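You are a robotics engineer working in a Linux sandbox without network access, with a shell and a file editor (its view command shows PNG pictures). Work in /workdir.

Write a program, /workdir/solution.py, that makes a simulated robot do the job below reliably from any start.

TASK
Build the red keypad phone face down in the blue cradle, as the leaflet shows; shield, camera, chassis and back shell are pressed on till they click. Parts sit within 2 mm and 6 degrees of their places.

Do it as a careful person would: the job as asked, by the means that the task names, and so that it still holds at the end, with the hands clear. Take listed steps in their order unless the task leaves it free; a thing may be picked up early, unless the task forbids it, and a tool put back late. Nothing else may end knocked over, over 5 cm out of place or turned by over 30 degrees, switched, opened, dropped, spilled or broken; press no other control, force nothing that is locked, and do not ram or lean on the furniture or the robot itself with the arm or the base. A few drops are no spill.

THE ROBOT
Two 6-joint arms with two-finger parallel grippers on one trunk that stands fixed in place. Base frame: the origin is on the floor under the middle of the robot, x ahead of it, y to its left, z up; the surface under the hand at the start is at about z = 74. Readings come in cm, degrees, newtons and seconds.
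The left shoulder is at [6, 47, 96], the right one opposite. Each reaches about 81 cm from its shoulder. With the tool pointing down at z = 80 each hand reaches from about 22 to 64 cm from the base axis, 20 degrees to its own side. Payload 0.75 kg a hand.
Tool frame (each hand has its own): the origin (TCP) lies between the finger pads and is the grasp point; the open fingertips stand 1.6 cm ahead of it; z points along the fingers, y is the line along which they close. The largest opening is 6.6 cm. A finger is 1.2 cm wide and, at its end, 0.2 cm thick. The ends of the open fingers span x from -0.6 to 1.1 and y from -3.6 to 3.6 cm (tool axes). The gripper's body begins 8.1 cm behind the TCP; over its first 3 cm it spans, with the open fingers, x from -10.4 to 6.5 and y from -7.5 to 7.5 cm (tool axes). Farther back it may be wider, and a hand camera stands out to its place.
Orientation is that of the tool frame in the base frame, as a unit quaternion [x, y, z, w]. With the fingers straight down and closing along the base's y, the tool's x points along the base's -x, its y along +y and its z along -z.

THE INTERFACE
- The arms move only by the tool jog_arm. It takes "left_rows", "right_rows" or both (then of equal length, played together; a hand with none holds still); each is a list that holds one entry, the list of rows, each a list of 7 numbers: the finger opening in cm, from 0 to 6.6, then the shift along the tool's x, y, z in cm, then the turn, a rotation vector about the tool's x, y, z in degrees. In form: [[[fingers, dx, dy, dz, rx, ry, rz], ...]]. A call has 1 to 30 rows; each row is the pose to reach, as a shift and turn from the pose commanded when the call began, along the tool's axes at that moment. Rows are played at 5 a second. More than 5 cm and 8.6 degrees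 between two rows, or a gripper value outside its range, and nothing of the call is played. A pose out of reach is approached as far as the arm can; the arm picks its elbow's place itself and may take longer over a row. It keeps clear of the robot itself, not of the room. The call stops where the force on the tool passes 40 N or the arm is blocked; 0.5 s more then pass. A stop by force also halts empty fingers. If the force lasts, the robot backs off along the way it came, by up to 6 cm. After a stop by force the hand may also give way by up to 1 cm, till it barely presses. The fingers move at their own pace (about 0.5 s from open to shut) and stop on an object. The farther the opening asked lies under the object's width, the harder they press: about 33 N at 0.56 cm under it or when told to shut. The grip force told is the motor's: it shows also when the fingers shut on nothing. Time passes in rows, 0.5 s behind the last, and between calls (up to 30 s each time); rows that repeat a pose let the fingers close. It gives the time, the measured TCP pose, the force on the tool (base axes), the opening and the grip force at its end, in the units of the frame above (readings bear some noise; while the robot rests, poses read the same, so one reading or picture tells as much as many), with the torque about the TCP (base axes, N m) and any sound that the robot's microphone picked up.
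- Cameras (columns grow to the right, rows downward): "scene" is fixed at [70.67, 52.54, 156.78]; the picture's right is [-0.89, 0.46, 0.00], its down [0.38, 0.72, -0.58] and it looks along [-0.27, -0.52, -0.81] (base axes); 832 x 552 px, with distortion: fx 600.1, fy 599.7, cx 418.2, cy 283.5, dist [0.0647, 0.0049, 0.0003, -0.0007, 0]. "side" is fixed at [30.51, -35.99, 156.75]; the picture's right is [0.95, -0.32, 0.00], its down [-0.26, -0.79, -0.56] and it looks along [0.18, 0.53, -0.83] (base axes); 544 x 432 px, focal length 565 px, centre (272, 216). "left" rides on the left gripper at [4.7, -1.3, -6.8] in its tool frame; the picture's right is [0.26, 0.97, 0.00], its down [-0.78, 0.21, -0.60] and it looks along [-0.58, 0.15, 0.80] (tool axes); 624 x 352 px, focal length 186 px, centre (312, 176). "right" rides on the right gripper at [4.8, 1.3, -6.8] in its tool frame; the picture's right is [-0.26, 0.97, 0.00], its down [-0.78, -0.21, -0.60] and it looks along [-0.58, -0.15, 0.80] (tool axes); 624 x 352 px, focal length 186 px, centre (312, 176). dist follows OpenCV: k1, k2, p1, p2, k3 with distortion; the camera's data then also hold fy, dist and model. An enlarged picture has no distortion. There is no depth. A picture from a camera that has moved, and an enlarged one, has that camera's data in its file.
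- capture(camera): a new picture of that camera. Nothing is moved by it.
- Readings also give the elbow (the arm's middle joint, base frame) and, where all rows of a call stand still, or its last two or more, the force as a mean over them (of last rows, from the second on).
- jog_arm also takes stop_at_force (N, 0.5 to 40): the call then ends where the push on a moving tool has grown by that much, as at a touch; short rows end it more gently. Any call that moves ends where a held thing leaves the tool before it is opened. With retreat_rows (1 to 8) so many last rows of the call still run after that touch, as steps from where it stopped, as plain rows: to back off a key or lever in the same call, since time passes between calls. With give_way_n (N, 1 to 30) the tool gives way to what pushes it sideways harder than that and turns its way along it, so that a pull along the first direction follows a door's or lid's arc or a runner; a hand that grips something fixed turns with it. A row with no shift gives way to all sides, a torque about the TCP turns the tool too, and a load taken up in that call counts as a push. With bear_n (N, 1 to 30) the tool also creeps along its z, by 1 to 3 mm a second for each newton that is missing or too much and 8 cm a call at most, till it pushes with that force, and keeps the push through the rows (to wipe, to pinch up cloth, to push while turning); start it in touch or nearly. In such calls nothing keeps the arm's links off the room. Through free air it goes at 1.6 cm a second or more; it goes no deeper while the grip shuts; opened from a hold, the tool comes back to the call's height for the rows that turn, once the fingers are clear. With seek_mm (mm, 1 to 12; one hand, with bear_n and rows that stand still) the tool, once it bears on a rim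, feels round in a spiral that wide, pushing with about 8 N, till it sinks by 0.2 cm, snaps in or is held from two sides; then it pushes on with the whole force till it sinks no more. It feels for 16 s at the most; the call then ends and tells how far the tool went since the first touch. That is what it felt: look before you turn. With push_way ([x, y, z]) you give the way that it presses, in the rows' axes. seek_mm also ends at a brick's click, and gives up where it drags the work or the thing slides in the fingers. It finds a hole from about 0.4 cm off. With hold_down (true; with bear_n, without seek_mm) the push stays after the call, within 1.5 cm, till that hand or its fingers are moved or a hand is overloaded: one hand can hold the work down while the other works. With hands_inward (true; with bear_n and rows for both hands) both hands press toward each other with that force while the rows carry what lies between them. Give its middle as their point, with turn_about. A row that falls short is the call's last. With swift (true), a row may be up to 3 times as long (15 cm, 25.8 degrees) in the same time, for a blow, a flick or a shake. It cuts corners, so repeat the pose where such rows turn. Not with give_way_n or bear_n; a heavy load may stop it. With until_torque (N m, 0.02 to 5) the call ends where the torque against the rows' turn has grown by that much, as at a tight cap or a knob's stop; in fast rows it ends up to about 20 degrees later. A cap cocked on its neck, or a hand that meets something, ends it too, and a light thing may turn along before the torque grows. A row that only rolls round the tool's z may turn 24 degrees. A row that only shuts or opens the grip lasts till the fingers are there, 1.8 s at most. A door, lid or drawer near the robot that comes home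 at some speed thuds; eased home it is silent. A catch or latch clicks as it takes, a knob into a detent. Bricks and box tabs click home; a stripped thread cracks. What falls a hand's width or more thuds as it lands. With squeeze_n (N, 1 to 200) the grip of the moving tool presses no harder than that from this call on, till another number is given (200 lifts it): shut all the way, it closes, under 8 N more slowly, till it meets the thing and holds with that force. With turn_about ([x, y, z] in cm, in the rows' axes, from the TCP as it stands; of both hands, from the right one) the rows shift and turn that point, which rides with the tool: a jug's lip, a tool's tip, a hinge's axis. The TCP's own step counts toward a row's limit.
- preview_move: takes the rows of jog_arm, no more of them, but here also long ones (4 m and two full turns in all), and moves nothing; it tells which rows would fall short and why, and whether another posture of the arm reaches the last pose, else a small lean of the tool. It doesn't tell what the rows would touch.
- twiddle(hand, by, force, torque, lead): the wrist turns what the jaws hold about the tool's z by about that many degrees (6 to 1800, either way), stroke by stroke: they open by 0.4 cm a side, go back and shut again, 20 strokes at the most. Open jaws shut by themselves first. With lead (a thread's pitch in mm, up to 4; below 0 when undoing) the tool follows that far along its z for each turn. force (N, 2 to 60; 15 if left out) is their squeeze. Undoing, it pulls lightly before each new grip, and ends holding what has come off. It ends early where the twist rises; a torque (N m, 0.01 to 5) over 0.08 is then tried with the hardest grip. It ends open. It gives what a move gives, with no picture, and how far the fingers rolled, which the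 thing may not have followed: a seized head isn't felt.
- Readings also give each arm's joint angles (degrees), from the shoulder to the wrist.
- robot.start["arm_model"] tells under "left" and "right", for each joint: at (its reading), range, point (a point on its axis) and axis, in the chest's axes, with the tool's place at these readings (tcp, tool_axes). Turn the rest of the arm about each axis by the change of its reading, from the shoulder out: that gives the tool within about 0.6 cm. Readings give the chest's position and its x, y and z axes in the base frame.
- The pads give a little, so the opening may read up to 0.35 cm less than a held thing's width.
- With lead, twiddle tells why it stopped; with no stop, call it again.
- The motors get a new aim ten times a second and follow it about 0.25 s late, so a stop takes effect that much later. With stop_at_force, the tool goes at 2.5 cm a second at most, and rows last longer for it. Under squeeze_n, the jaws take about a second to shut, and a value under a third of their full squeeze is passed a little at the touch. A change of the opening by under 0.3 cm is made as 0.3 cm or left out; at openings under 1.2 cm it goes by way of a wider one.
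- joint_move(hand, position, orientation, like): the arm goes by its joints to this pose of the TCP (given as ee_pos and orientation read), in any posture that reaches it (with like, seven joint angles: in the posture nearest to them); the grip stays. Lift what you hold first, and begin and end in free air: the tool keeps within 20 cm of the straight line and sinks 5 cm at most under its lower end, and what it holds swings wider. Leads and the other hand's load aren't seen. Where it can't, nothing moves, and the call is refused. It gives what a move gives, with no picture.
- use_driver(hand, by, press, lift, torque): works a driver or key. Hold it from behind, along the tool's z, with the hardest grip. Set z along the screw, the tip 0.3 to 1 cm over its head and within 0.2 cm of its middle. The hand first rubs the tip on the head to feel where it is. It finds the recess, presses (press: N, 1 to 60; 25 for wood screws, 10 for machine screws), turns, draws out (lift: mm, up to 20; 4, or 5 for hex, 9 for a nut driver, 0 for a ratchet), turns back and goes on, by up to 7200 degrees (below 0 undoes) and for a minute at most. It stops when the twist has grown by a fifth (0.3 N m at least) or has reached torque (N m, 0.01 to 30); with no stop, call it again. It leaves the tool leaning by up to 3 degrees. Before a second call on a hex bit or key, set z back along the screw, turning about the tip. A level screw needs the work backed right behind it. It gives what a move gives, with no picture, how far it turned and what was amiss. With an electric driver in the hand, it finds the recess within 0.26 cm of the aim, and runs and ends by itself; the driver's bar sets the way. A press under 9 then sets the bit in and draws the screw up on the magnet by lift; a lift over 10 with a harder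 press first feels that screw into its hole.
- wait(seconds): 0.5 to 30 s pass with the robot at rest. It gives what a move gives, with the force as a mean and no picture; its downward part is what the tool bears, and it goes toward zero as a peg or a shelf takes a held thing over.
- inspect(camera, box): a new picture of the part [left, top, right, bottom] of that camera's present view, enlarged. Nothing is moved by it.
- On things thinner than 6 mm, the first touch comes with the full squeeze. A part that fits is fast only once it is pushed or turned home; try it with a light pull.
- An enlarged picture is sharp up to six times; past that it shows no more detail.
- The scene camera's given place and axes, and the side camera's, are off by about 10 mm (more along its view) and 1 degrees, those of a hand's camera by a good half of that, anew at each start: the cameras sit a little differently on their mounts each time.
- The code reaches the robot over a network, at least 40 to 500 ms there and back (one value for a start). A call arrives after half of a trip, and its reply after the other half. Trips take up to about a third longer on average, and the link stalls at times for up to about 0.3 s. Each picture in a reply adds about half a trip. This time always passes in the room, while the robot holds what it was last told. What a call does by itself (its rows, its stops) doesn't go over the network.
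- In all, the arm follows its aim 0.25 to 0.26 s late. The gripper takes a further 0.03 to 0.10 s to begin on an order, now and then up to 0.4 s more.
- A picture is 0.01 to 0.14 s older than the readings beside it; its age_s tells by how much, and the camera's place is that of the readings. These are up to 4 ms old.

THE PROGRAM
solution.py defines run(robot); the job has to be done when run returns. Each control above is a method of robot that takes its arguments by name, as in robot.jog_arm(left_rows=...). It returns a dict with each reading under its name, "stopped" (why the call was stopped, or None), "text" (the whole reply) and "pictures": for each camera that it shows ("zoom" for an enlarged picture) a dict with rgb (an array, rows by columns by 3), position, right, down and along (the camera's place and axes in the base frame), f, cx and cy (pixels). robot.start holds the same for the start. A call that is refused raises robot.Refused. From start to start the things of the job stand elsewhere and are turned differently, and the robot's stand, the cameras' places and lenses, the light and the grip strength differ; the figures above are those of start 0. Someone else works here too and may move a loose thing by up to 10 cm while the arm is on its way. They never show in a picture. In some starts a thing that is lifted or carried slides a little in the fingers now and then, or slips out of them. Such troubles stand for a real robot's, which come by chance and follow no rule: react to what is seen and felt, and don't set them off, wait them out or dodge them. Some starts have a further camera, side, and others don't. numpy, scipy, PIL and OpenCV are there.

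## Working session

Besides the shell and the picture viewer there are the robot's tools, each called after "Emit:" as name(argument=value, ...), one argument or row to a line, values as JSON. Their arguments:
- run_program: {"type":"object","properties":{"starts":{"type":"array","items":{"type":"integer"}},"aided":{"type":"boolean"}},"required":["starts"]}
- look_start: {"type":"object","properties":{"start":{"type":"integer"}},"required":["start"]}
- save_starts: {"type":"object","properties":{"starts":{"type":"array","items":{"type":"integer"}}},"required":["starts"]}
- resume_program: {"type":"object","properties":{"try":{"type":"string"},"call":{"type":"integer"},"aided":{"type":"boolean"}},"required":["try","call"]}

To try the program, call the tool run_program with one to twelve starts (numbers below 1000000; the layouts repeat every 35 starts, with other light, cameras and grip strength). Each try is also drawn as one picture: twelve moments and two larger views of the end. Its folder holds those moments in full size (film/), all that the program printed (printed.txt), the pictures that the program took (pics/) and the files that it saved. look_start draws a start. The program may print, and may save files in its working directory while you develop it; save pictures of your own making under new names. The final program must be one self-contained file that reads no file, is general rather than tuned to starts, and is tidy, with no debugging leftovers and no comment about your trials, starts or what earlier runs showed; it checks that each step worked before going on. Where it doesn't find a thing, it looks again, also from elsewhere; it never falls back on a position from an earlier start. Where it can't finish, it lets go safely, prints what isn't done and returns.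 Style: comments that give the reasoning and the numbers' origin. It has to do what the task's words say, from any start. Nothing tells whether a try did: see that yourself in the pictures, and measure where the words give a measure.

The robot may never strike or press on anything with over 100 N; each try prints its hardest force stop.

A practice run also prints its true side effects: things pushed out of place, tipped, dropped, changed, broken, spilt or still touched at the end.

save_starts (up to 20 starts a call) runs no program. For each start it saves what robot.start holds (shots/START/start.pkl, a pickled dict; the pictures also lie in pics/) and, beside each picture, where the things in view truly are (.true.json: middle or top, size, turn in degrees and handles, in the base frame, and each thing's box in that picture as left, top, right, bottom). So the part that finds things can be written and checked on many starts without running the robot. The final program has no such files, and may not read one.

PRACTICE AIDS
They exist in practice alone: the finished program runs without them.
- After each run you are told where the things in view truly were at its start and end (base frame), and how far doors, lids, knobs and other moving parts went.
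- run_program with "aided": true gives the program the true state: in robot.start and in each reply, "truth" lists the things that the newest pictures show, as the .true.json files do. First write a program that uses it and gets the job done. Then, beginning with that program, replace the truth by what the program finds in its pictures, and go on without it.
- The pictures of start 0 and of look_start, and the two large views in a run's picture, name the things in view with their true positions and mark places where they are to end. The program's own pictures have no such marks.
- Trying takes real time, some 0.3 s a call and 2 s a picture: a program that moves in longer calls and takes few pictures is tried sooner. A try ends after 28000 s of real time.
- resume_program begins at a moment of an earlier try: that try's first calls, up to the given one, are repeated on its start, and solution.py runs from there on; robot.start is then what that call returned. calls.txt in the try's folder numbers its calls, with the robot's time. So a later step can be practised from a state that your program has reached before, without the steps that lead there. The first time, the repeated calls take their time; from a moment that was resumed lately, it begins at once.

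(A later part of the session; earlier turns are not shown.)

```bash
cd /workdir; cat src/g_plan.py src/e_space.py
```

```text
from f_scene import *

# ---------------------------------------------------------------- planning
# Each choice gets a cost: about 1 for a mild drawback, infinite where it can't be done.

DOWN = spin(1, 180)  # the tool pointing down and closing along y
SPARE = 0.36  # the least opening beyond a part's width: the gripper makes no change under 0.3 cm
TIP_CORNERS = np.array([[-0.19, 0, 1.6], [0.82, 0, 1.6]])
TURN = 40  # the cost of each quarter turn that a part lacks to be upright, as each takes one more handling


def above(T, height):
    return shift(0, 0, height) @ T


def leaning(way, pitch):
    """The tool with its closing line level, turned to a heading and with its tips swung that way."""
    return spin(2, way) @ spin(1, -np.asarray(pitch)) @ DOWN


def grip_width(part, grasps):
    return np.ptp(grasps[..., :3, 1] @ (part.hull if part.small else part.body.corners).T, axis=-1)


def is_square(part, grasps):
    """Whether the fingers close on two opposite sides of the part."""
    line = np.abs(grasps[..., :3, 1])
    return (line[..., 2] < 0.12) & ((line[..., :2].min(-1) < 0.12) | (part.period == 0))


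def grasps_for(part, at, rough=False):
    """Tool poses in the part's frame that pinch it as it lies at a pose, and how poor each hold is. A proper hold is
    square to two of its sides. A rough one closes in any level direction, to get the part out of a corner."""
    pad = lattice(np.arange(-0.4, 1, 0.06), [0], np.arange(0.03, 0.6, 0.06))
    pad = pad[(pad[:, 0] > -0.19 - 0.36 * pad[:, 2]) & (pad[:, 0] < 0.82 + 0.2 * pad[:, 2])] * [1, 1, -1] + [0, 0, 1.6]
    ways = spin(2, np.arange(0, 360, 90 if part.period and not rough else 20))
    grasps, costs = [np.zeros((0, 4, 4))], [np.zeros(0)]
    for way in pose(at[:3, :3].T) @ ways if rough else ways:
        corners, up = carry(inverse(way), part.hull if rough else part.body.corners), (at @ way)[2, :3]
        if np.ptp(corners[:, 1]) > OPEN - 0.8 or abs(up[1]) > 0.65:
            continue
        # The flat stretch of the side that a finger meets, and its outline as seen along the closing line, with up up.
        side = corners if rough else corners[corners[:, 1] > corners[:, 1].max() - 0.05]
        level = spin(1, np.degrees(np.arctan2(up[0], up[2])))
        outline = carry(inverse(level), side)
        low, high = outline.min(0), outline.max(0)
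        half = max((high[0] - low[0]) / 2 - 0.3, 0.15)
        deepest = high[2] - carry(inverse(level), corners)[:, 2].min()
        bites = [bite for bite in (0.17, 0.22, 0.28, 0.35, 0.45, 0.6, 0.8, 1.1) if bite < deepest + 0.05]
        pitch, bite, along = lattice(np.arange(-44, 53, 4), bites, np.linspace(-half, half, 2 * int(half / 0.9) + 3)).T
        tools = leaning(0, pitch)
        tools[:, 2, 3] = high[2] - bite - carry(tools, TIP_CORNERS)[..., 2].min(1)
        pads = carry(tools, pad)
        low_enough = pads[..., 2] < high[2]
        tools[:, 0, 3] = (low[0] + high[0]) / 2 + along - np.sum(pads[..., 0] * low_enough, 1) / low_enough.sum(1)
        middle = (corners.min(0) + corners.max(0)) / 2
        tools = shift(0, middle[1], 0) @ level @ tools
        pads = carry(tools, pad)[..., ::2]
        touch = np.all((pads > side.min(0)[::2]) & (pads < side.max(0)[::2]), -1)
        area = touch.sum(1) * 0.06 ** 2
        lever = np.sum((pads[..., 0] - middle[0]) * touch, 1) / np.maximum(touch.sum(1), 1)
        aside = touch @ (pad[:, 0] - TIP[0]) / np.maximum(touch.sum(1), 1)
        cost = 1.5 * np.log(0.2 / np.clip(area, 1e-3, 0.2)) + (lever / min(4, part.size[0] / 1.5)) ** 2
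        cost += np.minimum((aside / 0.17) ** 2, 3 + np.abs(aside) / 0.17) + (up[1] / 0.3) ** 2
        grasps.append((way @ tools)[area > 0.03])
        costs.append(cost[area > 0.03])
    return np.concatenate(grasps), np.concatenate(costs)


def some_of(costs, count):
    """Indices of a varied choice among the possible ones, cheap ones more often."""
    order = np.argsort(costs + 1.5 * DICE.gumbel(size=len(costs)))[:count]
    return order[np.isfinite(costs[order])]


class Planner:
    """Weighs the ways to handle one part among the things that lie around it."""

    def __init__(self, scene, part):
        self.scene, self.part = scene, part
        things = scene.things(part)
        self.tight, self.roomy, self.wide = (Relief(things, margin) for margin in (0.05, 0.25, 1.2))
        self.bare, self.graze, self.sequels = Relief([scene.bench]), -0.03, {}

    def posture(self, arm, tools, least=1.2):
        """Cost of the arm's posture and of the camera's slant; the gripper's body must be clear."""
        room = np.minimum(arm.room(tools), arm.room(above(tools, 3)))
        slant = angle(tools[..., :3, :3] @ (TIP - arm.mount[:3, 3]), -UP)
        costs = np.where((room > least) & (tilt(tools) > 126), (np.maximum(10 - room, 0) / 6) ** 2
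                         + (slant / 50) ** 2 + ((180 - tilt(tools)) / 60) ** 2, np.inf)
        able = np.isfinite(costs)
        if able.any():
            clear = -self.wide.depth(tools[able], BODY_POINTS)
            costs[able] += np.where(clear > 0.3, (np.maximum(1.8 - clear, 0) / 1.2) ** 2, np.inf)
        return costs

    def overlap(self, relief, tools, widths, spare=SPARE):
        """How much too low the fingers are for closing or opening at these poses."""
        depths, widths = np.zeros(len(tools)), np.round(widths, 1)
        for width in np.unique(widths):
            depths[widths == width] = relief.depth(tools[widths == width], finger_points(width, width + spare))
        return depths

    def handling(self, arm, places, grasps, fall, least=1.2):
        """Cost of picking the part up at poses or, where it may be let fall by so many cm, of putting it down there."""
        tools = places @ grasps
        costs = self.posture(arm, tools, least)
        able = np.isfinite(costs)
        tools, widths = tools[able], np.broadcast_to(grip_width(self.part, grasps), able.shape)[able]
        low = self.overlap(self.tight, tools, widths)
        if fall:
            costs[able] += np.where(low < fall, (np.maximum(low + 0.03, 0) / (0.36 * fall)) ** 2, np.inf)
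        else:
            cramped = self.overlap(self.roomy, tools, widths) > 0
            costs[able] += np.where(low < self.graze, cramped + (np.clip(low + 0.1, 0, 0.3) / 0.08) ** 2, np.inf)
        return costs

    def seating(self, arm, grasps, least=1.2):
        """For each grasp: the cost of setting the part in its place, and the best way to offer it.
        The fingers may stop on a pocket's wall, as long as the part has reached the wall's sloping rim by then."""
        offers, costs = self.part.offers()
        costs = costs[:, None] + self.handling(arm, self.part.goal() @ offers[:, None], grasps, 0.25, least)
        return np.where(is_square(self.part, grasps), costs.min(0), np.inf), offers[costs.argmin(0)]

    def spots(self, count):
        """Free places on the mats and the empty stands where the part would lie flat and firmly."""
        part, tries = self.part, 1500
        places = shift(DICE.uniform(-9, 11, tries), DICE.uniform(7, 26, tries) * DICE.choice(SIDES, tries), 0)
        places = places @ spin(2, DICE.uniform(-180, 180, tries))
        places, margin, _ = map(np.concatenate, zip(*(self.bare.rest(part, some, 0.03) for some in np.split(places, 10))))
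        places = places[(margin > 0.2 * part.size[:2].min()) & (np.abs(places[:, 2, 3] - (MAT + STAND) / 2) < 0.36)]
        if part.small:
            # A small part may topple as it is let go, so the ground must be level all round.
            around = self.bare.at(carry(places, np.c_[circle(0, 0, 1.2 + part.size[0]), np.zeros(20)]))
            places = places[np.ptp(around, axis=1) < 0.01]
        return places[(self.wide if part.small else self.roomy).depth(places, part.hull * 1.05) < 0.03][:count]

    def turnings(self, grasps):
        """For each of some leans of the hand and each grasp: how the part would be held over level ground,
        the quarter turns that it would still lack to be upright once let go, and the cost."""
        part, pitches = self.part, np.arange(-44, 53, 2)[:, None]
        attitudes = leaning(0, pitches) @ pose(np.swapaxes(grasps[:, :3, :3], 1, 2))
        up, slope = attitudes[..., 2, :3], tilt(attitudes)
        # It stays on its side while its middle is over that side; 7 degrees are kept in hand for the jolt.
        across = np.ptp(unit(up * [1, 1, 0] + [1e-6, 0, 0]) @ part.hull.T, axis=-1)
        reach = np.degrees(np.arctan(np.ptp(part.solids[0].corners[:, 2]) / across))
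        lacking = sum(0.5 + 0.5 * np.tanh((slope + 7 - limit) / 6) for limit in (90 - reach, 90 + reach))
        askew = np.abs(slope - 90 * np.round(lacking))
        tips = np.einsum("pgi,gki->pgk", up, carry(grasps, TIP_CORNERS)).min(-1)
        fall = np.maximum((up @ part.hull.T).min(-1) - tips, 0)
        costs = TURN * lacking + (askew * max(1.5, part.size[0]) / 30) ** 2 + (fall / 0.3) ** 2 + ((pitches - 4) / 37) ** 6
        return attitudes, np.round(lacking), costs

    def grounded(self, attitudes):
        """The part in these attitudes, with its middle over the origin and its lowest point on the ground."""
        middles, lowest = carry(attitudes, self.part.middle), carry(attitudes, self.part.hull)[..., 2].min(-1)
        return shift(-middles[..., 0], -middles[..., 1], -lowest) @ attitudes

    def onward(self, arms, places):
        """The least cost of the next handling, if the part rests at these poses with one and the same face up."""
        face = tuple(np.round(places[0, 2, :3], 1) + 0)
        if face not in self.sequels:
            grasps, holds = grasps_for(self.part, places[0])
            if face[2] < 0.9 and len(grasps):
                holds = holds + self.turnings(grasps)[2].min(0)
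            self.sequels[face] = []
            for arm in arms:
                few = some_of(holds, 6000 // len(self.part.offers()[0]))
                costs = holds[few] + (self.seating(arm, grasps[few])[0] if face[2] > 0.9 else 0)
                chosen = some_of(costs, 60)
                self.sequels[face].append((arm, grasps[few][chosen], costs[chosen]))
        costs = [np.min(costs + self.handling(arm, places[:, None], grasps, 0), 1, initial=np.inf)
                 for arm, grasps, costs in self.sequels[face]]
        return np.minimum(np.min(costs, 0), TURN * (1.75 - face[2]))

    def detour(self, arms, choices):
        """The best way to lay the part down for a fresh hold, for a part that is askew or out of one arm's reach.
        choices holds (arm, grasps, costs); the answer is (cost, arm, grasp, place)."""
        options = [(arm, grasps, costs, *self.turnings(grasps)) for arm, grasps, costs in choices]
        best = (np.inf, None, None, None)
        for attempt in range(6):
            spots = self.spots(80)
            for arm, grasps, costs, attitudes, lacking, turning in options * (len(spots) > 0):
                # Later rounds also try cheaper turns, which may be the only ones that the arm can make.
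                lean, hold = np.unravel_index(some_of((costs + turning).ravel() / 3 ** (attempt // 2), 70), turning.shape)
                held = attitudes[lean, hold]
                places = spots[:, None] @ self.grounded(spin(2, -heading(held)) @ held)
                totals = costs[hold] + turning[lean, hold] + self.handling(arm, places, grasps[hold], 0.7)
                chosen, totals = totals.argmin(1), totals.min(1)
                places, turns = places[np.arange(len(spots)), chosen], lacking[lean, hold][chosen, None]
                # The face that will come to lie on top, and the pose once the part has tipped there.
                faces = np.where(turns == 1, unit(places[:, 2, :3] * [1, 1, 0]), (1 - turns) * UP)
                normals = np.einsum("nij,nj->ni", places[:, :3, :3], faces)
                tipped = pose(turn(unit(np.cross(normals, UP)) * angle(normals, UP)[:, None]) @ places[:, :3, :3])
                rests = pose(place=spots[:, :3, 3]) @ self.grounded(tipped)
                hopeful = totals < min(best[0], totals.min() + 12)
                for face in np.unique(np.round(faces[hopeful], 1), axis=0):
                    alike = np.flatnonzero(hopeful & (length(faces - face) < 0.1))
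                    sums = totals[alike] + self.onward(arms, rests[alike])
                    if sums.min() < best[0]:
                        k = alike[sums.argmin()]
                        best = (sums.min(), arm, grasps[hold[chosen[k]]], places[k])
            if attempt and best[0] < min((costs + turning).min() for _, _, costs, _, _, turning in options) + 20:
                break
        return best

    def first_hold(self, arms, tried, bearable):
        """The arm and the grasp with which to pick the part up. tried holds the tool poses of earlier attempts;
        a direct way to the part's place is taken if its cost is bearable. For a part that lies hemmed in,
        rough holds are weighed as well, and at last those where a finger grazes something."""
        part, offers, easiest = self.part, [], np.inf
        for rough, self.graze in ((False, -0.03), (True, -0.03), (False, 0.3), (True, 0.3)):
            grasps, holds = grasps_for(part, part.pose, rough)
            for tool in tried:
                off = difference(part.pose @ grasps, tool)
                holds = holds + 4 * np.exp(-length(off[:, :3]) - length(off[:, 3:]) / 20)
            choices = []
            for arm in arms:
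                costs = holds + 10 * rough + self.handling(arm, part.pose, grasps, 0)
                able = some_of(costs, 3000)
                if len(able):
                    choices.append((arm, grasps[able], costs[able]))
                    easiest = min(easiest, costs.min())
                if len(able) and not rough:
                    few = some_of(costs, 6000 // len(part.offers()[0]))
                    totals = costs[few] + self.seating(arm, grasps[few])[0]
                    offers.append((totals.min(), arm, grasps[few][totals.argmin()]))
            if choices and not any(offer[0] < bearable for offer in offers):
                offers.append(self.detour(arms, choices)[:3])
            offers = [offer for offer in offers if np.isfinite(offer[0])]
            if offers and easiest < 14:
                break
        if not offers:
            raise Trouble(f"no hand can take hold of the {part.name} where it lies")
        return min(offers, key=lambda offer: offer[0])[1:]

    def push(self, arms, point):
        """The arm and the tool pose for pressing on a point with the lowest edge of the shut fingertips."""
        way, pitch = lattice(np.arange(0, 360, 10), np.arange(-40, 41, 4)).T
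        edges = TIP_CORNERS.mean(0) + np.clip(pitch / 8, -1, 1)[:, None] * np.diff(TIP_CORNERS, axis=0) / 2
        tools = pose(place=point) @ leaning(way, pitch) @ pose(place=-edges)
        cramped = self.roomy.depth(tools, finger_points(0)) > -0.1
        costs = np.array([self.posture(arm, tools) + (pitch / 20) ** 2 + 5 * cramped for arm in arms])
        which, best = np.unravel_index(costs.argmin(), costs.shape)
        if not np.isfinite(costs[which, best]):
            raise Trouble(f"no hand can press on the {self.part.name}")
        return arms[which], tools[best], edges[best]

    def viewpoint(self, arm, point, distance, whim):
        """A tool pose from which a point shows clear of the fingers, nearly from above; and its cost."""
        aim = carry(arm.mount, distance * unit([0, -0.35, 1]))
        tools = pose(place=point) @ leaning(*lattice(np.arange(0, 360, 15), np.arange(-40, 41, 10)).T) @ pose(place=-aim)
        slant = angle(tools[:, :3, :3] @ (aim - arm.mount[:3, 3]), -UP)
        clear = self.wide.depth(tools, np.vstack([BODY_POINTS, finger_points(OPEN)[::5]])) < -3
        costs = ((slant - 18) / 15) ** 2 + length(arm.joints_for(tools) - arm.joints) / 100 + whim * DICE.random(len(tools))
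        costs = np.where(clear & (arm.room(tools) > 5), costs, np.inf)
        return costs.min(), tools[costs.argmin()]
from a_geometry import *
from b_models import *
from c_vision import *
from d_arm import *

# ------------------------------------------------------- parts and free space


class Part(Thing):
    """A part of the phone. seat is its place in the frame of its host; it looks the same every period degrees."""

    def __init__(self, build, host, seat, period=360, clicks=False, hollow=False, body=None):
        x, y = STANDS[build.__name__][:2]
        super().__init__(build.__name__, build(), shift(x, y, STAND))
        self.host, self.seat, self.period, self.clicks = host, shift(*seat), period, clicks
        self.body = body or self.solids[0]  # what the fingers may grip
        self.hull = self.corners[ConvexHull(self.corners).vertices]
        self.small, self.covers = self.size[0] < 3, self.size[0] > 10
        self.known, self.grip, self.spread = False, None, spread(np.ones(6))
        self._sample_faces()
        # Points that may touch a support. A hollow part rests on its rim alone.
        step = max(0.15, self.size[0] / 60)
        outline = cv2.convexHull(self.corners[:, :2].astype(np.float32))[:, 0]
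        rim = np.vstack([np.linspace(a, b, int(length(b - a) / step) + 1, False) for a, b in zip(outline, np.roll(outline, 1, 0))])
        upper = self.solids[0].corners[:, 2].max()
        sole = self.points[(self.normals[:, 2] < -0.9) & (not hollow)]
        crown = self.points[self.points[:, 2] > upper - 0.01]
        self.feet = np.vstack([np.c_[rim, np.full(len(rim), z)] for z in (0, upper)] + [sole[::2], crown[::4]])

    def _sample_faces(self):
        """Evenly spread points on the outside, with paint and normal, found by rays from six sides."""
        self.step = np.sqrt(self.size[0] * self.size[1] / np.clip(25 * self.size[0] * self.size[1], 110, 300))
        found, alone = [], [Thing("", self.solids)]
        for axis in range(3):
            counts = [1 if k == axis else max(2, round(self.size[k] / self.step)) for k in range(3)]
            grid = lattice(*[(np.arange(n) + 0.5) / n - 0.5 for n in counts]) * self.size + self.middle
            area = np.prod(self.size) / self.size[axis] / len(grid)
            for side in SIDES:
                eye = self.middle + 1000 * side * np.eye(3)[axis]
                hits = Hits(alone, pose(place=eye), grid - eye)
                good = (hits.thing == 0) & (hits.normal[:, axis] * side > 0.7)
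                points = eye + hits.depth[good, None] * (grid - eye)[good]
                found.append((points, hits.normal[good], hits.paint[good], area / np.abs(hits.normal[good, axis])))
        # Small marks would fall between the points, so each gets one of its own.
        marks = [solid for solid in self.solids if solid.flat and solid.radius < min(0.6, self.size[0] / 8)]
        found += [([mark.middle], [UP], [PAINT_NAMES.index(mark.paint)], [0.02 * self.size[0] * self.size[1]]) for mark in marks]
        self.points, self.normals, self.paints, self.areas = map(np.concatenate, zip(*found))
        self.areas *= self.paints != PAINT_NAMES.index("glass")
        self.area = self.areas[self.normals[:, 2] > 0.7].sum()

    def twin(self, T, like):
        """Of the poses that look like T, the one turned least from another pose."""
        turned = heading(inverse(T) @ like)
        return T @ spin(2, np.round(turned / self.period) * self.period if self.period else turned)

    def goal(self):
        return self.host.pose @ self.seat

    def offers(self):
        """Poses, relative to the goal, in which the part may be offered to its place, and the cost of each. A round
        part may have any heading. A small one may go in with one edge first, which lets the hand lean farther."""
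        if not self.period:
            return spin(2, np.arange(0, 360, 20)), np.zeros(18)
        slants = [np.eye(4)] + [spin(axis, degrees) for axis in (0, 1) for degrees in (-9, -5, 5, 9) if self.size[0] < 1.5]
        slants = np.array(slants)
        return shift(0, 0, -carry(slants, self.corners)[..., 2].min(1)) @ slants, (tilt(slants) / 4) ** 2


def kit():
    """The bench, and the parts in the order of the leaflet."""
    cradle = Thing("bench", bench())
    front = Part(housing, cradle, (0, 0, 1.4), body=block(0, 0, 12.4, 5.4, 0, 0.35, "red", 0.7))
    # The board is too thin to be pinched off a flat top, so it is taken by its card holder.
    main = Part(board, front, (0, 0, 0.6), body=block(0.71, 0, 2.63, 1.82, 0.15, 0.44, "steel"))
    inner = Part(chassis, front, (0, 0, 0.35), clicks=True, hollow=True)
    return cradle, [
        front, Part(display, front, (2.0, 0, 0.135)), Part(keypad, front, (-2.9, 0, 0)),
        Part(earpiece, front, (5.29, 0, 0.135), 180), Part(microphone, front, (-5.58, 0, 0.135), 180), main,
        Part(shield, main, (-2.8, 0, 0.09), 180, clicks=True, hollow=True), Part(camera, main, (4.81, 0, 0.09), 90, clicks=True),
        Part(buzzer, main, (-4.7, -1.3, 0.09), 0), inner, Part(loudspeaker, inner, (-4.3, 0, 0.92), 0),
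        Part(lamp, inner, (4.7, 1.6, 0.92), 0), Part(battery, inner, (0.41, 0, 0.92)),
        Part(shell, inner, (0, 0, 0.92), clicks=True, hollow=True)]


class Relief:
    """The height of things over the table, on a grid. margin widens them (or narrows them, if negative)."""

    CELL, CORNER, SHAPE = 0.05, np.array([-25.0, -42.0]), (1000, 1680)
    # Room that is not ours: the neighbouring kits, one with a tall column, and the leaflet, which leans back.
    KEEP_OUT = [block(2, 38.5, 24, 14, 0, 3, "table"), block(2, -38.5, 24, 14, 0, 5.5, "table"),
                block(10.5, -36.8, 5, 4, 0, 19, "table"), *[block(26 + k, 0, 20, 90, 0, 2 * k + 1, "table") for k in range(9)]]

    def __init__(self, things, margin=0.0):
        self.map = np.zeros(self.SHAPE, np.float32)
        bodies = [solid.corners for solid in self.KEEP_OUT]
        bodies += [carry(thing.pose, solid.corners) for thing in things for solid in thing.solids if not solid.flat]
        for corners in sorted(bodies, key=lambda corners: corners[:, 2].max()):
            outline = np.rint(16 * (corners[:, 1::-1] - self.CORNER[::-1]) / self.CELL).astype(np.int32)
            cv2.fillConvexPoly(self.map, cv2.convexHull(outline), float(corners[:, 2].max()), shift=4)
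        square = np.ones((2 * round(abs(margin) / self.CELL) + 1,) * 2, np.uint8)
        self.map = (cv2.dilate if margin > 0 else cv2.erode)(self.map, square)

    def at(self, points):
        cells = np.clip(((points[..., :2] - self.CORNER) / self.CELL + 0.5).astype(int), 0, np.array(self.SHAPE) - 1)
        return self.map[cells[..., 0], cells[..., 1]]

    def depth(self, poses, points):
        """For each pose, how far its deepest point lies below the relief; negative if all are clear of it."""
        flat = poses.reshape(-1, 4, 4)
        batches = (carry(flat[k:k + 500], points) for k in range(0, len(flat), 500))
        return np.concatenate([(self.at(p) - p[..., 2]).max(-1) for p in batches]).reshape(poses.shape[:-2])

    def rest(self, part, poses, slack):
        """The poses let down till the part touches, how far its middle then lies within the points of touch,
        and how much these differ in height."""
        feet = carry(poses, part.feet)
        ground = self.at(feet)
        sunk = ground - feet[..., 2]
        deepest = sunk.max(-1)
        ways = spin(2, np.arange(0, 360, 30))[:, :2, 0]
        reach = (feet[..., :2] - carry(poses, part.middle)[..., None, :2]).astype(np.float32) @ ways.T.astype(np.float32)
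        clear = sunk < deepest[..., None] - slack
        reach[clear] = -9
        ledge = np.where(clear, -99, ground).max(-1) - np.where(clear, 99, ground).min(-1)
        return shift(0, 0, deepest) @ poses, reach.max(-2).min(-1), ledge


def finger_points(*gaps):
    """Points round both fingers, closer toward the tips, in the tool's frame."""
    low, high = finger()[0].corners.reshape(2, 4, 3)
    rings = []
    for back in (0, 0.15, 0.35, 0.6, 0.9, 1.3, 1.8, 2.4, 3.2, 4.1):
        corners = high + (low - high) * back / (high[0, 2] - low[0, 2])
        rings += [np.linspace(a, b, int(length(b - a) / (0.13 + 0.3 * back)) + 1, False) for a, b in zip(corners, np.roll(corners, 1, 0))]
    return np.vstack([(np.vstack(rings) + [0, gap / 2, 0]) * [1, side, 1] for gap in gaps for side in SIDES])


# The rest of the hand: the fingers' roots and rail, the holder that stands out on one side, the camera on the other,
# and the wrist. The outer sizes are those of the robot's description.
BODY_POINTS = np.vstack([lattice([-2.7, 0, 2.7], np.linspace(-7.5, 7.5, 8), [-5.5, -8.1, -11.0]),
                         lattice([-10.4, -8.2, -6.0], [-2.6, 0, 2.6], [-8.1, -11.0, -13.0]),
                         lattice([4.3, 6.5], [-2.4, 0, 2.4], [-6.0, -8.1]), lattice([-4, 4], [-4, 4], [-14, -17, -20, -23])])
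```

```bash
cd /workdir; cat src/dev.py; cat src/m1.py; cat lg.sh; cat mk.py; cat src/offl.py
```

```text
# dev wrapper: logging, overlays, snapshots, resume
import os
os.environ['OPENBLAS_NUM_THREADS']='1'; os.environ['OMP_NUM_THREADS']='1'
import sys,time,pickle,traceback,functools,json,glob,re
import h_job,f_scene,d_arm,g_plan
from h_job import *
cv2.setNumThreads(1)
np.set_printoptions(precision=2,suppress=True,linewidth=220)
NAMES={'front housing':'housing','display module':'display','rubber keypad':'keypad','earpiece capsule':'earpiece','blue microphone':'microphone','green main board':'board','processor shield':'shield','camera module':'camera','brass buzzer motor':'buzzer','grey chassis':'chassis','round loudspeaker':'loudspeaker','white torch lamp':'lamp','yellow battery':'battery','red back shell':'shell'}
class G: f=None; calls=0; t=0; n=0; B=None; depth=0; truth={}; stops=[]
def log(*a):
    if G.f: print(f'[{G.calls} {G.t:.0f}]'+' '*G.depth,*a,file=G.f,flush=True)
def fmt(T): return f'({T[0,3]:.2f} {T[1,3]:.2f} {T[2,3]:.2f} h{heading(T):.1f} t{tilt(T):.1f})'
class Proxy:
    def __init__(s,r): s._r=r; s.start=r.start; s.Refused=r.Refused
    def __getattr__(s,n):
        f=getattr(s._r,n)
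        def g(**k):
            r=G.reply=f(**k); G.calls+=1; G.t=r.get('t',G.t)
            if r.get('stopped'): log('STOPPED',r['stopped']); G.stops.append(G.calls)
            extra=[l for l in r['text'].split('\n') if not re.match(r'(t:|left_|right_|chest|left joints|right joints|truth)',l)] if n not in('capture','inspect') else []
            extra=[l for l in extra if not l.startswith('stop')]
            if extra: log('TEXT',' | '.join(extra)[:400])
            for t in r.get('truth') or []:
                if isinstance(t,dict) and t.get('name') in NAMES: G.truth[NAMES[t['name']]]=t
            return r
        return g
def state(B):
    return dict(parts=[(p.pose,p.grip,p.spread,p.known) for p in B.scene.parts],active=B.active and B.active.hand,
        fitted=[p.name for p in B.fitted],misc=(B.taken_from,B.hold_seen),
        arms=[{**{k:v for k,v in vars(a).items() if k not in('robot','fingers','held','reply','whole')},'held':a.held and a.held.name} for a in B.arms])
def restore(B,st):
    P={p.name:p for p in B.scene.parts}
    for p,s in zip(B.scene.parts,st['parts']): p.pose,p.grip,p.spread,p.known=s
    for a,s in zip(B.arms,st['arms']): vars(a).update({k:v for k,v in s.items() if k!='band'}); a.held=P.get(s['held'])
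    B.active=next((a for a in B.arms if a.hand==st['active']),None); B.fitted=[P[n] for n in st['fitted']]; B.taken_from,B.hold_seen=st.get('misc',(None,False))
def overlay(S,arm,pic,tool):
    tool=tool@inverse(arm.tool)@arm.tool_at(pic.joints); things=S.things()+arm.riders(tool)
    E=Edges(pic,tool@arm.mount,things,range(len(things)),spacing=5); im=(255*(pic.rgb[...,::-1]/255.)**0.7).astype(np.uint8).copy()
    if len(E.thing):
        off,m=E.search(3); w=weigh(off,m,np.zeros(len(m)),1.2)[1]
        for p,x in zip(E.pixel,w): cv2.circle(im,tuple(int(16*v) for v in p),12,(0,255,0) if x>.5 else (255,0,255),-1,cv2.LINE_AA,4)
    return im
def pack(p):
    return dict(png=cv2.imencode('.jpg',p.rgb,[cv2.IMWRITE_JPEG_QUALITY,98,cv2.IMWRITE_JPEG_SAMPLING_FACTOR,cv2.IMWRITE_JPEG_SAMPLING_FACTOR_444])[1],f=p.f,centre=p.centre,read_pose=p.read_pose,joints=p.joints)
def unpack(d):
    T=d['read_pose']; p=Picture(dict(rgb=cv2.imdecode(d['png'],1),f=d['f'],cx=d['centre'][0]+.5,cy=d['centre'][1]+.5,right=T[:3,0],down=T[:3,1],along=T[:3,2],position=T[:3,3]),d['f']<200); p.joints=d['joints']; return p
def wrap(cls,name,before=None,after=None,indent=True):
    f=getattr(cls,name)
    @functools.wraps(f)
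    def g(*a,**k):
        c=before(*a,**k) if before else None; G.depth+=indent
        try: r=f(*a,**k)
        finally: G.depth-=indent
        if after: after(c,r,*a,**k)
        return r
    setattr(cls,name,g)
def install():
    def fit_b(S,arm,pics,tool,doubt,*a): return state(G.B),arm.held and arm.held.grip
    def fit_a(c,r,S,arm,pics,tool,doubt,*a):
        if sys._getframe(2).f_code.co_name=='refind' and S.shares.get(sys._getframe(2).f_locals['part'],0)<sys._getframe(2).f_locals['share']+0.08: return
        G.n+=1; near=[p for p in S.parts if p in S.shares and length(p.centre()-r[:3,3])<7]
        log(f'fit#{G.n} {arm.hand[0]} agr{S.agreement:.2f} inn',difference(r,arm.tool),' '.join(f'{p.name[:5]}{S.shares[p]:.2f}' for p in near),*(('grip',difference(arm.held.grip,c[1])) if arm.held else ()))
        im=np.hstack([overlay(S,arm,p,r) for p in pics]); arm.riders(r)
        cv2.imwrite(f'look/{G.n:03}.jpg',cv2.putText(im,str(G.n),(4,16),0,.55,(0,255,255)),[cv2.IMWRITE_JPEG_QUALITY,88])
        pickle.dump(dict(state=c[0],hand=arm.hand,pics=[pack(p) for p in pics],tool=tool,doubt=doubt,out=r),open(f'look/{G.n:03}.pkl','wb'))
    wrap(Scene,'fit',fit_b,fit_a)
    def rest_a(c,r,bd,part,spot,relief):
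        log('resting',part.name,spot,' '.join(f'{v:.2f}{fmt(T)}' for v,T,_ in r[:3]))
        G.n+=1; pickle.dump(dict(state=state(G.B),hand=G.B.active.hand,pics=[pack(bd.picture)],part=part.name,spot=spot),open(f'look/{G.n:03}r.pkl','wb'))
    wrap(Backdrop,'resting',None,rest_a)
    wrap(Scene,'find',None,lambda c,r,S,arm,p,w,*a: log('find',p.name,r,fmt(p.pose)))
    wrap(Scene,'refind',lambda S,a,p,*x: p.pose,lambda c,r,S,a,p,*x: log('refind',p.name,difference(p.pose,c)) if c is not p.pose else None)
    wrap(Scene,'settle',lambda S,a,p,*x: (p.pose,S.shares.get(p,0)),lambda c,r,S,a,p,*x: log('settle',p.name,'was',difference(c[0],p.twin(p.goal(),c[0])),f'{c[1]:.2f}','kept' if c[0] is p.pose else f'now {S.shares.get(p,0):.2f}'))
    wrap(h_job,'calibrate_mount',None,lambda c,r,arm: log('mount',round(r,2),difference(arm.mount,arm.read_mount)))
    wrap(Builder,'hunt',lambda B,p,*x: log('hunt',p.name))
    def pick_b(B,arm,p,g):
        pickle.dump(state(B),open(f'state_{G.calls}.pkl','wb')); t=p.pose@g; log('PICK',p.name,fmt(p.pose),arm.hand,f'lean{180-tilt(t):.0f} camlow{t[2,0]<0} room{float(arm.room(t)):.1f} tip',carry(g,TIP),f'z{carry(g,TIP_CORNERS)[:,2].min():.2f} w{grip_width(p,g):.2f}')
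    wrap(Builder,'pick',pick_b,lambda c,r,B,arm,p,g: log('picked',bool(arm.held),p.known,'gap',arm.gap,*(('vs plan',difference(inverse(p.grip),g)) if arm.held else ())))
    def put_b(B,arm,place,precise):
        p=arm.held; log('PUT',p.name,fmt(place()),precise,f'room{float(arm.room(place()@inverse(p.grip))):.1f}'); return p
    def put_a(p,r,B,arm,place,precise): log('put done' if not arm.held else 'put REPLAN',precise,p.known,fmt(p.pose),'off',difference(p.pose,p.twin(p.goal() if precise else place(),p.pose)))
    wrap(Builder,'put',put_b,put_a)
    wrap(Builder,'check',None,lambda c,r,B,arm,p,*x: r or log('CHECK FAILED',p.name,B.scene.shares.get(p)))
    wrap(Scene,'look',None,lambda c,r,S,*x: r or log('LOOK FAILED'),False)
    wrap(Scene,'orient',lambda S,a,p,*x: p.pose,lambda c,r,S,a,p,*x: log('ORIENT',p.name,fmt(c),'->',fmt(p.pose)) if length(difference(p.twin(p.pose,c),c)[3:])>30 else None)
    wrap(Builder,'confirm',lambda B,ps: log('confirm'),lambda c,r,B,ps: log('confirmed',*[f'{p.name}:{p.known}{difference(p.pose,p.twin(p.goal(),p.pose))[:3]}' for p in ps]))
    f0=Builder.land
    def land(*a): r=f0(*a); log('land' if r else 'land CAUGHT',carry(a[0].tool,TIP)-carry(a[1],TIP)); return r
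    Builder.land=staticmethod(land)
    wrap(Builder,'press',lambda B,p: (pickle.dump(state(B),open(f'state_{G.calls}.pkl','wb')),log('PRESS',p.name)),lambda c,r,B,p: log('pressed',[a.snaps for a in B.arms],'off',difference(p.pose,p.twin(p.goal(),p.pose))))
    wrap(Arm,'edge',lambda a,pt,goal,*x,**k: goal-carry(a.tool,pt),lambda c,r,a,pt,goal,*x,**k: log('edge want',c,'miss',carry(a.tool,pt)-goal,'F',G.reply[a.hand+'_ft_force']))
    wrap(Arm,'straight',None,lambda c,r,a,T,*x,**k: log('straight miss',difference(a.tool,T),'band',a.band_offset))
    wrap(Arm,'grip',lambda a,*x,**k: carry(a.tool,TIP),lambda c,r,a,o,*x,**k: log('grip',round(float(o),2),'gap',a.gap,'force',G.reply[a.hand+'_grasp_force'],'moved',carry(a.tool,TIP)-c))
    def jog_a(c,r,a,cmds,**k):
        if sys._getframe(2).f_code.co_name=='bear_down': log('bear tip',carry(a.tool,TIP),'F',G.reply[a.hand+'_ft_force'])
        pickle.dump(dict(call=G.calls,hand=a.hand,t=G.t,before=c[0],cmd0=a.linkage.backward(c[1]),band=c[2],cmds=a.linkage.backward(cmds),after=a.joints,ok=r,opt=k,why=sys._getframe(2).f_code.co_name,F=G.reply[a.hand+'_ft_force'],held=a.held and a.held.name),G.moves); G.moves.flush()
    G.moves=open('moves.pkl','wb'); wrap(Arm,'jog',lambda a,*x,**k:(a.joints,a.command,a.band_offset.copy()),jog_a,False)
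    def part_b(B,p):
        log('=====',p.name); pickle.dump(state(B),open(f'state_{G.calls}.pkl','wb'))
    wrap(Builder,'fit',part_b)
    wrap(Builder,'survey',None,lambda c,r,B: compare(B))
def main(robot,script,resume=None):
    os.makedirs('look',exist_ok=True); G.f=open('log.txt','w'); install(); t0=time.time()
    P=Proxy(robot)
    if resume: P.start=pickle.load(open(os.path.dirname(resume)+'/start.pkl','rb'))
    pickle.dump(dict(P.start),open('start.pkl','wb'))
    B=G.B=Builder(P)
    if resume:
        restore(B,pickle.load(open(resume,'rb'))); G.calls=int(re.findall(r'state_(\d+)',resume)[0])
    try: script(B)
    except Exception: print(''.join(traceback.format_exc().splitlines(True)[-5:])[-500:]); log(traceback.format_exc())
    pickle.dump(state(B),open(f'state_{G.calls}.pkl','wb'))
    print(f'calls {G.calls} t {G.t:.0f} real {time.time()-t0:.0f} cpu {time.process_time():.0f} stops {G.stops} fitted {len(B.fitted)}')
def layout_truth(s):
    T={}
    for f in glob.glob(f'/workdir/shots/{s%35}/pics/*.true.json'):
        for t in json.load(open(f))['things']:
            if t['name'] in NAMES: T[NAMES[t['name']]]=t
    h=T['housing']['centre']; o=np.array([min((46.5,51.5),key=lambda v:abs(v+6.5-h[0])),min((12,7,2,-3),key=lambda v:abs(v+10-h[1])),74])
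    return T,o
def compare(B):
    T,o=layout_truth(int(re.findall(r'start(\d+)',os.getcwd())[0])); bad=[]
    for p in B.scene.parts:
        if p.name not in T: continue
        t=T[p.name]; d=p.centre()-(np.array(t['centre'])-o); dy=wrapped(heading(p.pose)-t['yaw']-90,p.period) if p.period else 0
        line=f"{p.name} {p.known} d{d} yaw{dy:.0f} tilt{tilt(p.pose):.0f}/{t['tilt']}"; log(line)
        if not p.known or length(d)>.2 or abs(tilt(p.pose)-t['tilt'])>4 or abs(dy)>3: bad.append(line)
    print('survey:',bad or 'ok')
from offl import *
import sys
def moves(run):
    f=open(f'/workdir/runs/{run}/moves.pkl','rb'); out=[]
    while True:
        try: out.append(pickle.load(f))
        except EOFError: return out
if __name__=='__main__':
    run,a,b=sys.argv[1],int(sys.argv[2]),int(sys.argv[3]); B=builder(run)
    for m in moves(run):
        if a<=m['call']<=b:
            arm=next(x for x in B.arms if x.hand==m['hand']); L=arm.linkage; arm.band_offset=m['band']; mid,half=arm.band(m['before'])
            print(m['call'],m['why'][:4],len(m['cmds']),'dcmd',(L.forward(m['cmds'][-1])-L.forward(m['cmd0']))[:3,3],'lag/half',((m['cmds'][-1]-m['before']-mid)/half).round(1),'moved',m['after']-m['before'])
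    print(m['before'],half)
#!/bin/bash
# lg.sh RUN [from-part] [width] [to-part] : short log
f=$(ls -d /workdir/runs/$1)/log.txt
sed -n "/===== ${2:-housing}/,/===== ${4:-zzz}/p" $f | grep -a -v -E "edge want|straight miss|fit#|grip [0-9]|resting|bear tip|settle|stops so far|land \[" | sed -E 's/ +/ /g; s/camlow(True|False) //' | cut -c1-${3:-150}
# usage: mk.py  -> dev stub, whole job;  mk.py FIRST LAST [state.pkl]  -> dev stub that fits parts FIRST..LAST-1
import sys,os
if len(sys.argv)==1:
    body='''    try: B.build()
    except dev.Trouble as t: print('TROUBLE',t); dev.log('TROUBLE',t)
    B.insist(B.finish)'''; r=None
else:
    a,b=sys.argv[1:3]; r=os.path.abspath(sys.argv[3]) if len(sys.argv)>3 else None
    body=f'''    if {r is None}: B.survey()
    for p in B.scene.parts[{a}:{b}]: B.fit(p)'''
open('/workdir/solution.py','w').write(f'''import sys; sys.path.insert(0,'/workdir/src')
import dev
def script(B):
{body}
def run(robot): dev.main(robot,script,{r!r})
''')
# offline helpers: rebuild a Builder from a saved look
import sys,glob,pickle,os; sys.path.insert(0,'/workdir/src')
import dev
from h_job import *
class R:
    Refused=Exception
    def __init__(s,run): s.start=pickle.load(open(f'/workdir/runs/{run}/start.pkl','rb'))
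_B={}
def builder(run):
    if run not in _B: _B[run]=Builder(R(run))
    return _B[run]
def at_state(run,n):
    B=builder(run); dev.restore(B,pickle.load(open(f'/workdir/runs/{run}/state_{n}.pkl','rb'))); return B
def at_look(run,n):
    f=n if isinstance(n,str) else glob.glob(f'/workdir/runs/{run}/look/{n:03}*.pkl')[0]
    d=pickle.load(open(f,'rb')); B=builder(run); dev.restore(B,d['state'])
    return B,next(a for a in B.arms if a.hand==d['hand']),[dev.unpack(p) for p in d['pics']],d
def part(B,n): return next(p for p in B.scene.parts if p.name==n)
```

```bash
cd /workdir; python3 src/brief.py '032*'; ./lg.sh 032_start33 camera | head -90
```

```text
032_start1 788 displ@135:PldhPlS keypa@216:PldhPrS earpi@298:PldhPrS camer@529:PrS!!c buzze@609:PrS^^OC[unconfirmed] board@681:h?????????L???????????????[reach]???????[reach]?? TROUBLE
032_start14 516 housi@93:PlxPlS micro@281:PrS[unconfirmed] micro@336:h board@340:PrS^^^h?????????????????????????????????? TROUBLE
032_start18 960 keypa@170:PlSh! micro@272:PrdhPrShPlS board@413:PrS^^ camer@548:PrdhPrS!c batte@839:PrS[unconfirmed] louds@895:h
032_start20 1470 displ@123:PldhPldhPrS keypa@235:PlSChPrxPrLCxhPrxPrLCxhPrxPrxPrxPrxPlxPrS^^^hPrS^~dhPrS^^^h?PldhPlSLC~dLChPlSLC~dhPlS^^LC~dhPlxPlS^^^h??O??O?O??O!LCh???L???OOPrdhPrS^^^h?PrLCdhPrS^^^h?PrdhPrS^^^hO?PrxPrdhPrS^^^hO? TROUBLE
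032_start21 1223 micro@238:PrdhPlS shiel@369:PrxPrdhPlS!c camer@480:Prd~dhPlS!!c buzze@593:PlxPlxPlxPlxPlxPlxPlxPlxPlxPldhPlS lamp@881:PlLCdhPlS batte@960:Pr[slip]hPrdhPlxPlxPlS shell@1106:PrxPrdhPlS!c
032_start25 878 keypa@166:PlSh! camer@419:PrdhPlS!c batte@694:PldhPlS shell@779:PrdhPlS!c
032_start32 924 keypa@167:PlSh! earpi@230:PldhPldhPlS micro@344:PrdhPlS camer@541:PrS!!c
032_start33 1638 housi@78:PlxPlS displ@143:PldhPlS keypa@229:PldhPlS earpi@312:PldhPlS camer@558:PrdhPlS!![FORCE]h????????????????PlS!!PlLCxh!c buzze@892:PrSLC~dhPrSLC~dhPrSLC~dhPrSLC~dhPrSLC~dhPrSLC~dhPrSLC~dhPrSLC~dhPrSLC~dhPrSLC~dhPrSLC~dhPrSLC~dhPrSLC~dhPrSLC~dhPrSLC~dhPrSLC~dhPrSLC~dhPrSLC~ TROUBLEd[slip]
032_start6 1143 keypa@167:PlSh!PldhPlS earpi@314:PldhPlS micro@396:PrSh shiel@497:PrS[slip]hPl[slip]PlxPlS!c camer@611:PrdhPlxPlS~S!PlS!!c buzze@805:PrxPrxPrS
032_start8 1051 keypa@160:PlSh micro@248:PrdhPlxPlS board@352:PrxPrS shiel@412:PrdhPrS!c camer@505:PrCxhPrdhPlS!!c buzze@629:PrxPrxPlxPrxPrxPrxPlS batte@894:PrdhPlS
[558 740] ===== camera
[558 740] PICK camera (5.02 -25.02 0.40 h25.4 t0.2) right lean12 room12.7 tip [0. 0.18 0.29] z0.19 w1.20
[577 770] picked True True gap 1.12 vs plan [ 0.01 0.06 0.04 -0.03 0.89 0. ]
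[577 770] PUT camera (-6.02 -8.34 1.19 h-105.7 t7.9) False room8.9
[593 795] put done False False (-6.05 -8.36 1.18 h-105.8 t7.8) off [-0.04 -0.02 -0.01 -0.61 0.37 -0.14]
[593 795] hunt camera
[596 797] find camera True (-6.11 -8.38 1.10 h-105.6 t0.0)
[596 797] PICK camera (-6.11 -8.38 1.10 h-105.6 t0.0) left lean40 room1.5 tip [ 0.11 -0. 0.4 ] z0.09 w1.20
[617 831] picked True True gap 1.11 vs plan [ 0.06 0.01 0.33 0.38 0.75 -0.1 ]
[617 831] PUT camera (4.86 0.02 2.13 h-0.1 t0.2) True room5.4
[647 872] put done True True (4.79 0.04 2.15 h1.9 t0.2) off [-0.01 -0.01 0. -0.05 0.01 1.58]
[647 872] PRESS camera
[667 905] refind camera [ 0.17 -0.04 0.16 0.46 -4.97 3.91]
[667 905] pressed [1, 0] off [ 0.03 0.03 0.16 0.21 -0.48 1.58]
[667 905] PRESS camera
[682 929] STOPPED stopped in row 5 (left hand): the force on the tool passed its limit at 40 N (the readings are from after the stop); the commanded p
[682 929] hunt camera
[691 936] find camera False (4.96 0.10 2.32 h1.5 t1.1)
[696 941] find camera False (4.96 0.10 2.32 h1.5 t1.1)
[701 947] find camera False (4.96 0.10 2.32 h1.5 t1.1)
[706 953] find camera True (4.95 -0.30 2.44 h27.3 t17.5)
[711 960] find camera False (4.95 -0.31 2.42 h27.3 t17.5)
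[716 966] find camera False (4.95 -0.31 2.42 h27.3 t17.5)
[719 973] find camera True (4.96 -0.39 2.35 h26.9 t17.8)
[724 978] find camera False (4.95 -0.37 2.37 h27.0 t17.8)
[729 984] find camera False (4.95 -0.37 2.37 h27.0 t17.8)
[734 991] find camera False (4.95 -0.37 2.37 h27.0 t17.8)
[736 997] find camera False (4.95 -0.37 2.37 h27.0 t17.8)
[741 1001] find camera False (4.95 -0.37 2.37 h27.0 t17.8)
[746 1009] find camera False (4.95 -0.37 2.37 h27.0 t17.8)
[752 1025] find camera False (4.95 -0.37 2.37 h27.0 t17.8)
[757 1037] find camera False (4.95 -0.37 2.37 h27.0 t17.8)
[763 1048] find camera False (4.95 -0.37 2.37 h27.0 t17.8)
[767 1059] find camera False (4.95 -0.37 2.37 h27.0 t17.8)
[772 1066] find camera False (4.95 -0.37 2.37 h27.0 t17.8)
[775 1073] find camera True (4.96 -0.36 2.36 h27.4 t17.9)
[775 1073] PICK camera (4.96 -0.36 2.36 h27.4 t17.9) left lean44 room10.8 tip [-0. -0.06 0.44] z0.22 w1.20
[792 1097] picked True True gap 1.12 vs plan [0.01 0.09 0.09 1.07 0.08 0.07]
[792 1097] PUT camera (4.74 0.09 2.24 h0.4 t9.3) True room5.2
[822 1131] refind camera [-0.12 -0.09 0.11 -4.93 7.08 -0.63]
[822 1131] put done True True (4.74 -0.02 2.48 h-0.3 t3.3) off [-0.01 -0.09 0.35 -3.36 -0.19 -0.2 ]
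[822 1131] PRESS camera
[826 1145] refind camera [ 0.22 0.13 0.07 7.46 -12.77 -0.78]
[844 1172] refind camera [ 0.25 0.03 -0.01 -4.27 -2.45 -0.64]
[844 1172] pressed [1, 0] off [ 0.1 0.03 0.01 0.02 -0.07 3.98]
[844 1172] PRESS camera
[862 1204] refind camera [ 0.3 -0.14 0.22 5.46 -4.11 -1.7 ]
[862 1204] pressed [1, 0] off [ 0.4 -0.04 0.19 0.55 -3.71 5.83]
[862 1204] PICK camera (5.44 -0.17 2.34 h10.1 t4.3) left lean36 room7.8 tip [-0. -0.11 0.48] z0.19 w1.20
[869 1232] LOOK FAILED
[869 1232] CHECK FAILED camera 0.5094194621442169
[869 1232] picked False False gap 3.0
[869 1232] hunt camera
[874 1239] find camera True (5.37 -0.21 2.17 h15.6 t0.6)
[874 1239] PRESS camera
[886 1276] TEXT heard: snap
[892 1282] pressed [2, 0] off [-0.1 0. 0.01 -0.1 -0.03 13.87]
[892 1282] ===== buzzer
[892 1282] PICK buzzer (-3.63 -7.90 0.44 h1.3 t0.8) right lean12 room17.1 tip [0.02 0.01 0.21] z0.11 w1.20
[913 1329] picked True True gap 1.11 vs plan [-0.11 -0.07 0.02 -0.11 -0.2 0.63]
[913 1329] PUT buzzer (-4.04 -2.43 2.09 h45.9 t0.3) True room9.0
[917 1347] LOOK FAILED
[917 1347] CHECK FAILED buzzer 0.7223071203858502
[917 1347] put REPLAN True True (-3.91 -2.58 4.91 h45.5 t0.2) off [ 0.13 -0.15 2.82 -0.08 0.2 -0. ]
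[917 1347] PUT buzzer (-2.33 -11.98 0.40 h-49.0 t0.4) False room14.7
[934 1380] put done False False (-2.31 -11.94 0.46 h-49.5 t0.3) off [ 0.02 0.04 0.05 -0.23 0.29 -0. ]
[934 1380] hunt buzzer
[937 1383] find buzzer True (-2.36 -11.91 0.40 h-49.1 t0.1)
[937 1383] PICK buzzer (-2.36 -11.91 0.40 h-49.1 t0.1) right lean12 room14.5 tip [-0.05 0.02 0.21] z0.10 w1.20
[958 1412] picked True True gap 1.11 vs plan [ 0.01 0.01 -0.01 0.22 0.45 -0.18]
[958 1412] PUT buzzer (-4.04 -2.47 2.09 h-94.1 t0.3) True room9.4
[964 1424] LOOK FAILED
[964 1424] CHECK FAILED buzzer 0.6620200112545676
[964 1424] put REPLAN True True (-4.21 -2.55 3.05 h-93.8 t0.6) off [-0.14 -0.04 0.95 -0.45 0.65 -0. ]
[964 1424] PUT buzzer (-7.45 -16.14 0.40 h44.1 t0.3) False room15.7
[978 1451] put done False False (-7.49 -16.14 0.39 h44.1 t1.0) off [-0.04 -0. -0.01 0.39 -0.93 -0. ]
[978 1451] hunt buzzer
[981 1453] find buzzer True (-7.48 -16.09 0.40 h43.9 t0.1)
[981 1453] PICK buzzer (-7.48 -16.09 0.40 h43.9 t0.1) right lean12 room19.2 tip [ 0.05 -0.02 0.21] z0.11 w1.20
[999 1479] picked True True gap 1.08 vs plan [-0.07 0.05 -0.03 -1.51 0.34 -0.28]
[999 1479] PUT buzzer (-4.04 -2.52 2.10 h86.4 t0.2) True room9.9
[1006 1500] LOOK FAILED
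[1006 1500] CHECK FAILED buzzer 0.7057692949811541
[1006 1500] put REPLAN True True (-3.85 -2.22 3.63 h86.7 t0.7) off [ 0.24 0.3 1.52 0.48 -0.39 0. ]
[1006 1500] PUT buzzer (-8.52 -16.68 0.41 h-125.7 t1.4) False room17.6
[1021 1529] put done False False (-8.52 -16.61 0.40 h-125.8 t1.2) off [-0.01 0.07 -0.02 0.14 0.22 -0. ]
[1021 1529] hunt buzzer
[1024 1531] find buzzer True (-8.52 -16.54 0.40 h-126.5 t0.1)
[1024 1531] PICK buzzer (-8.52 -16.54 0.40 h-126.5 t0.1) right lean12 room17.7 tip [ 0.04 -0. 0.21] z0.10 w1.20
[1038 1548] picked True True gap 1.11 vs plan [-0.06 -0.01 -0.02 -0.14 -0.85 -0.04]
```

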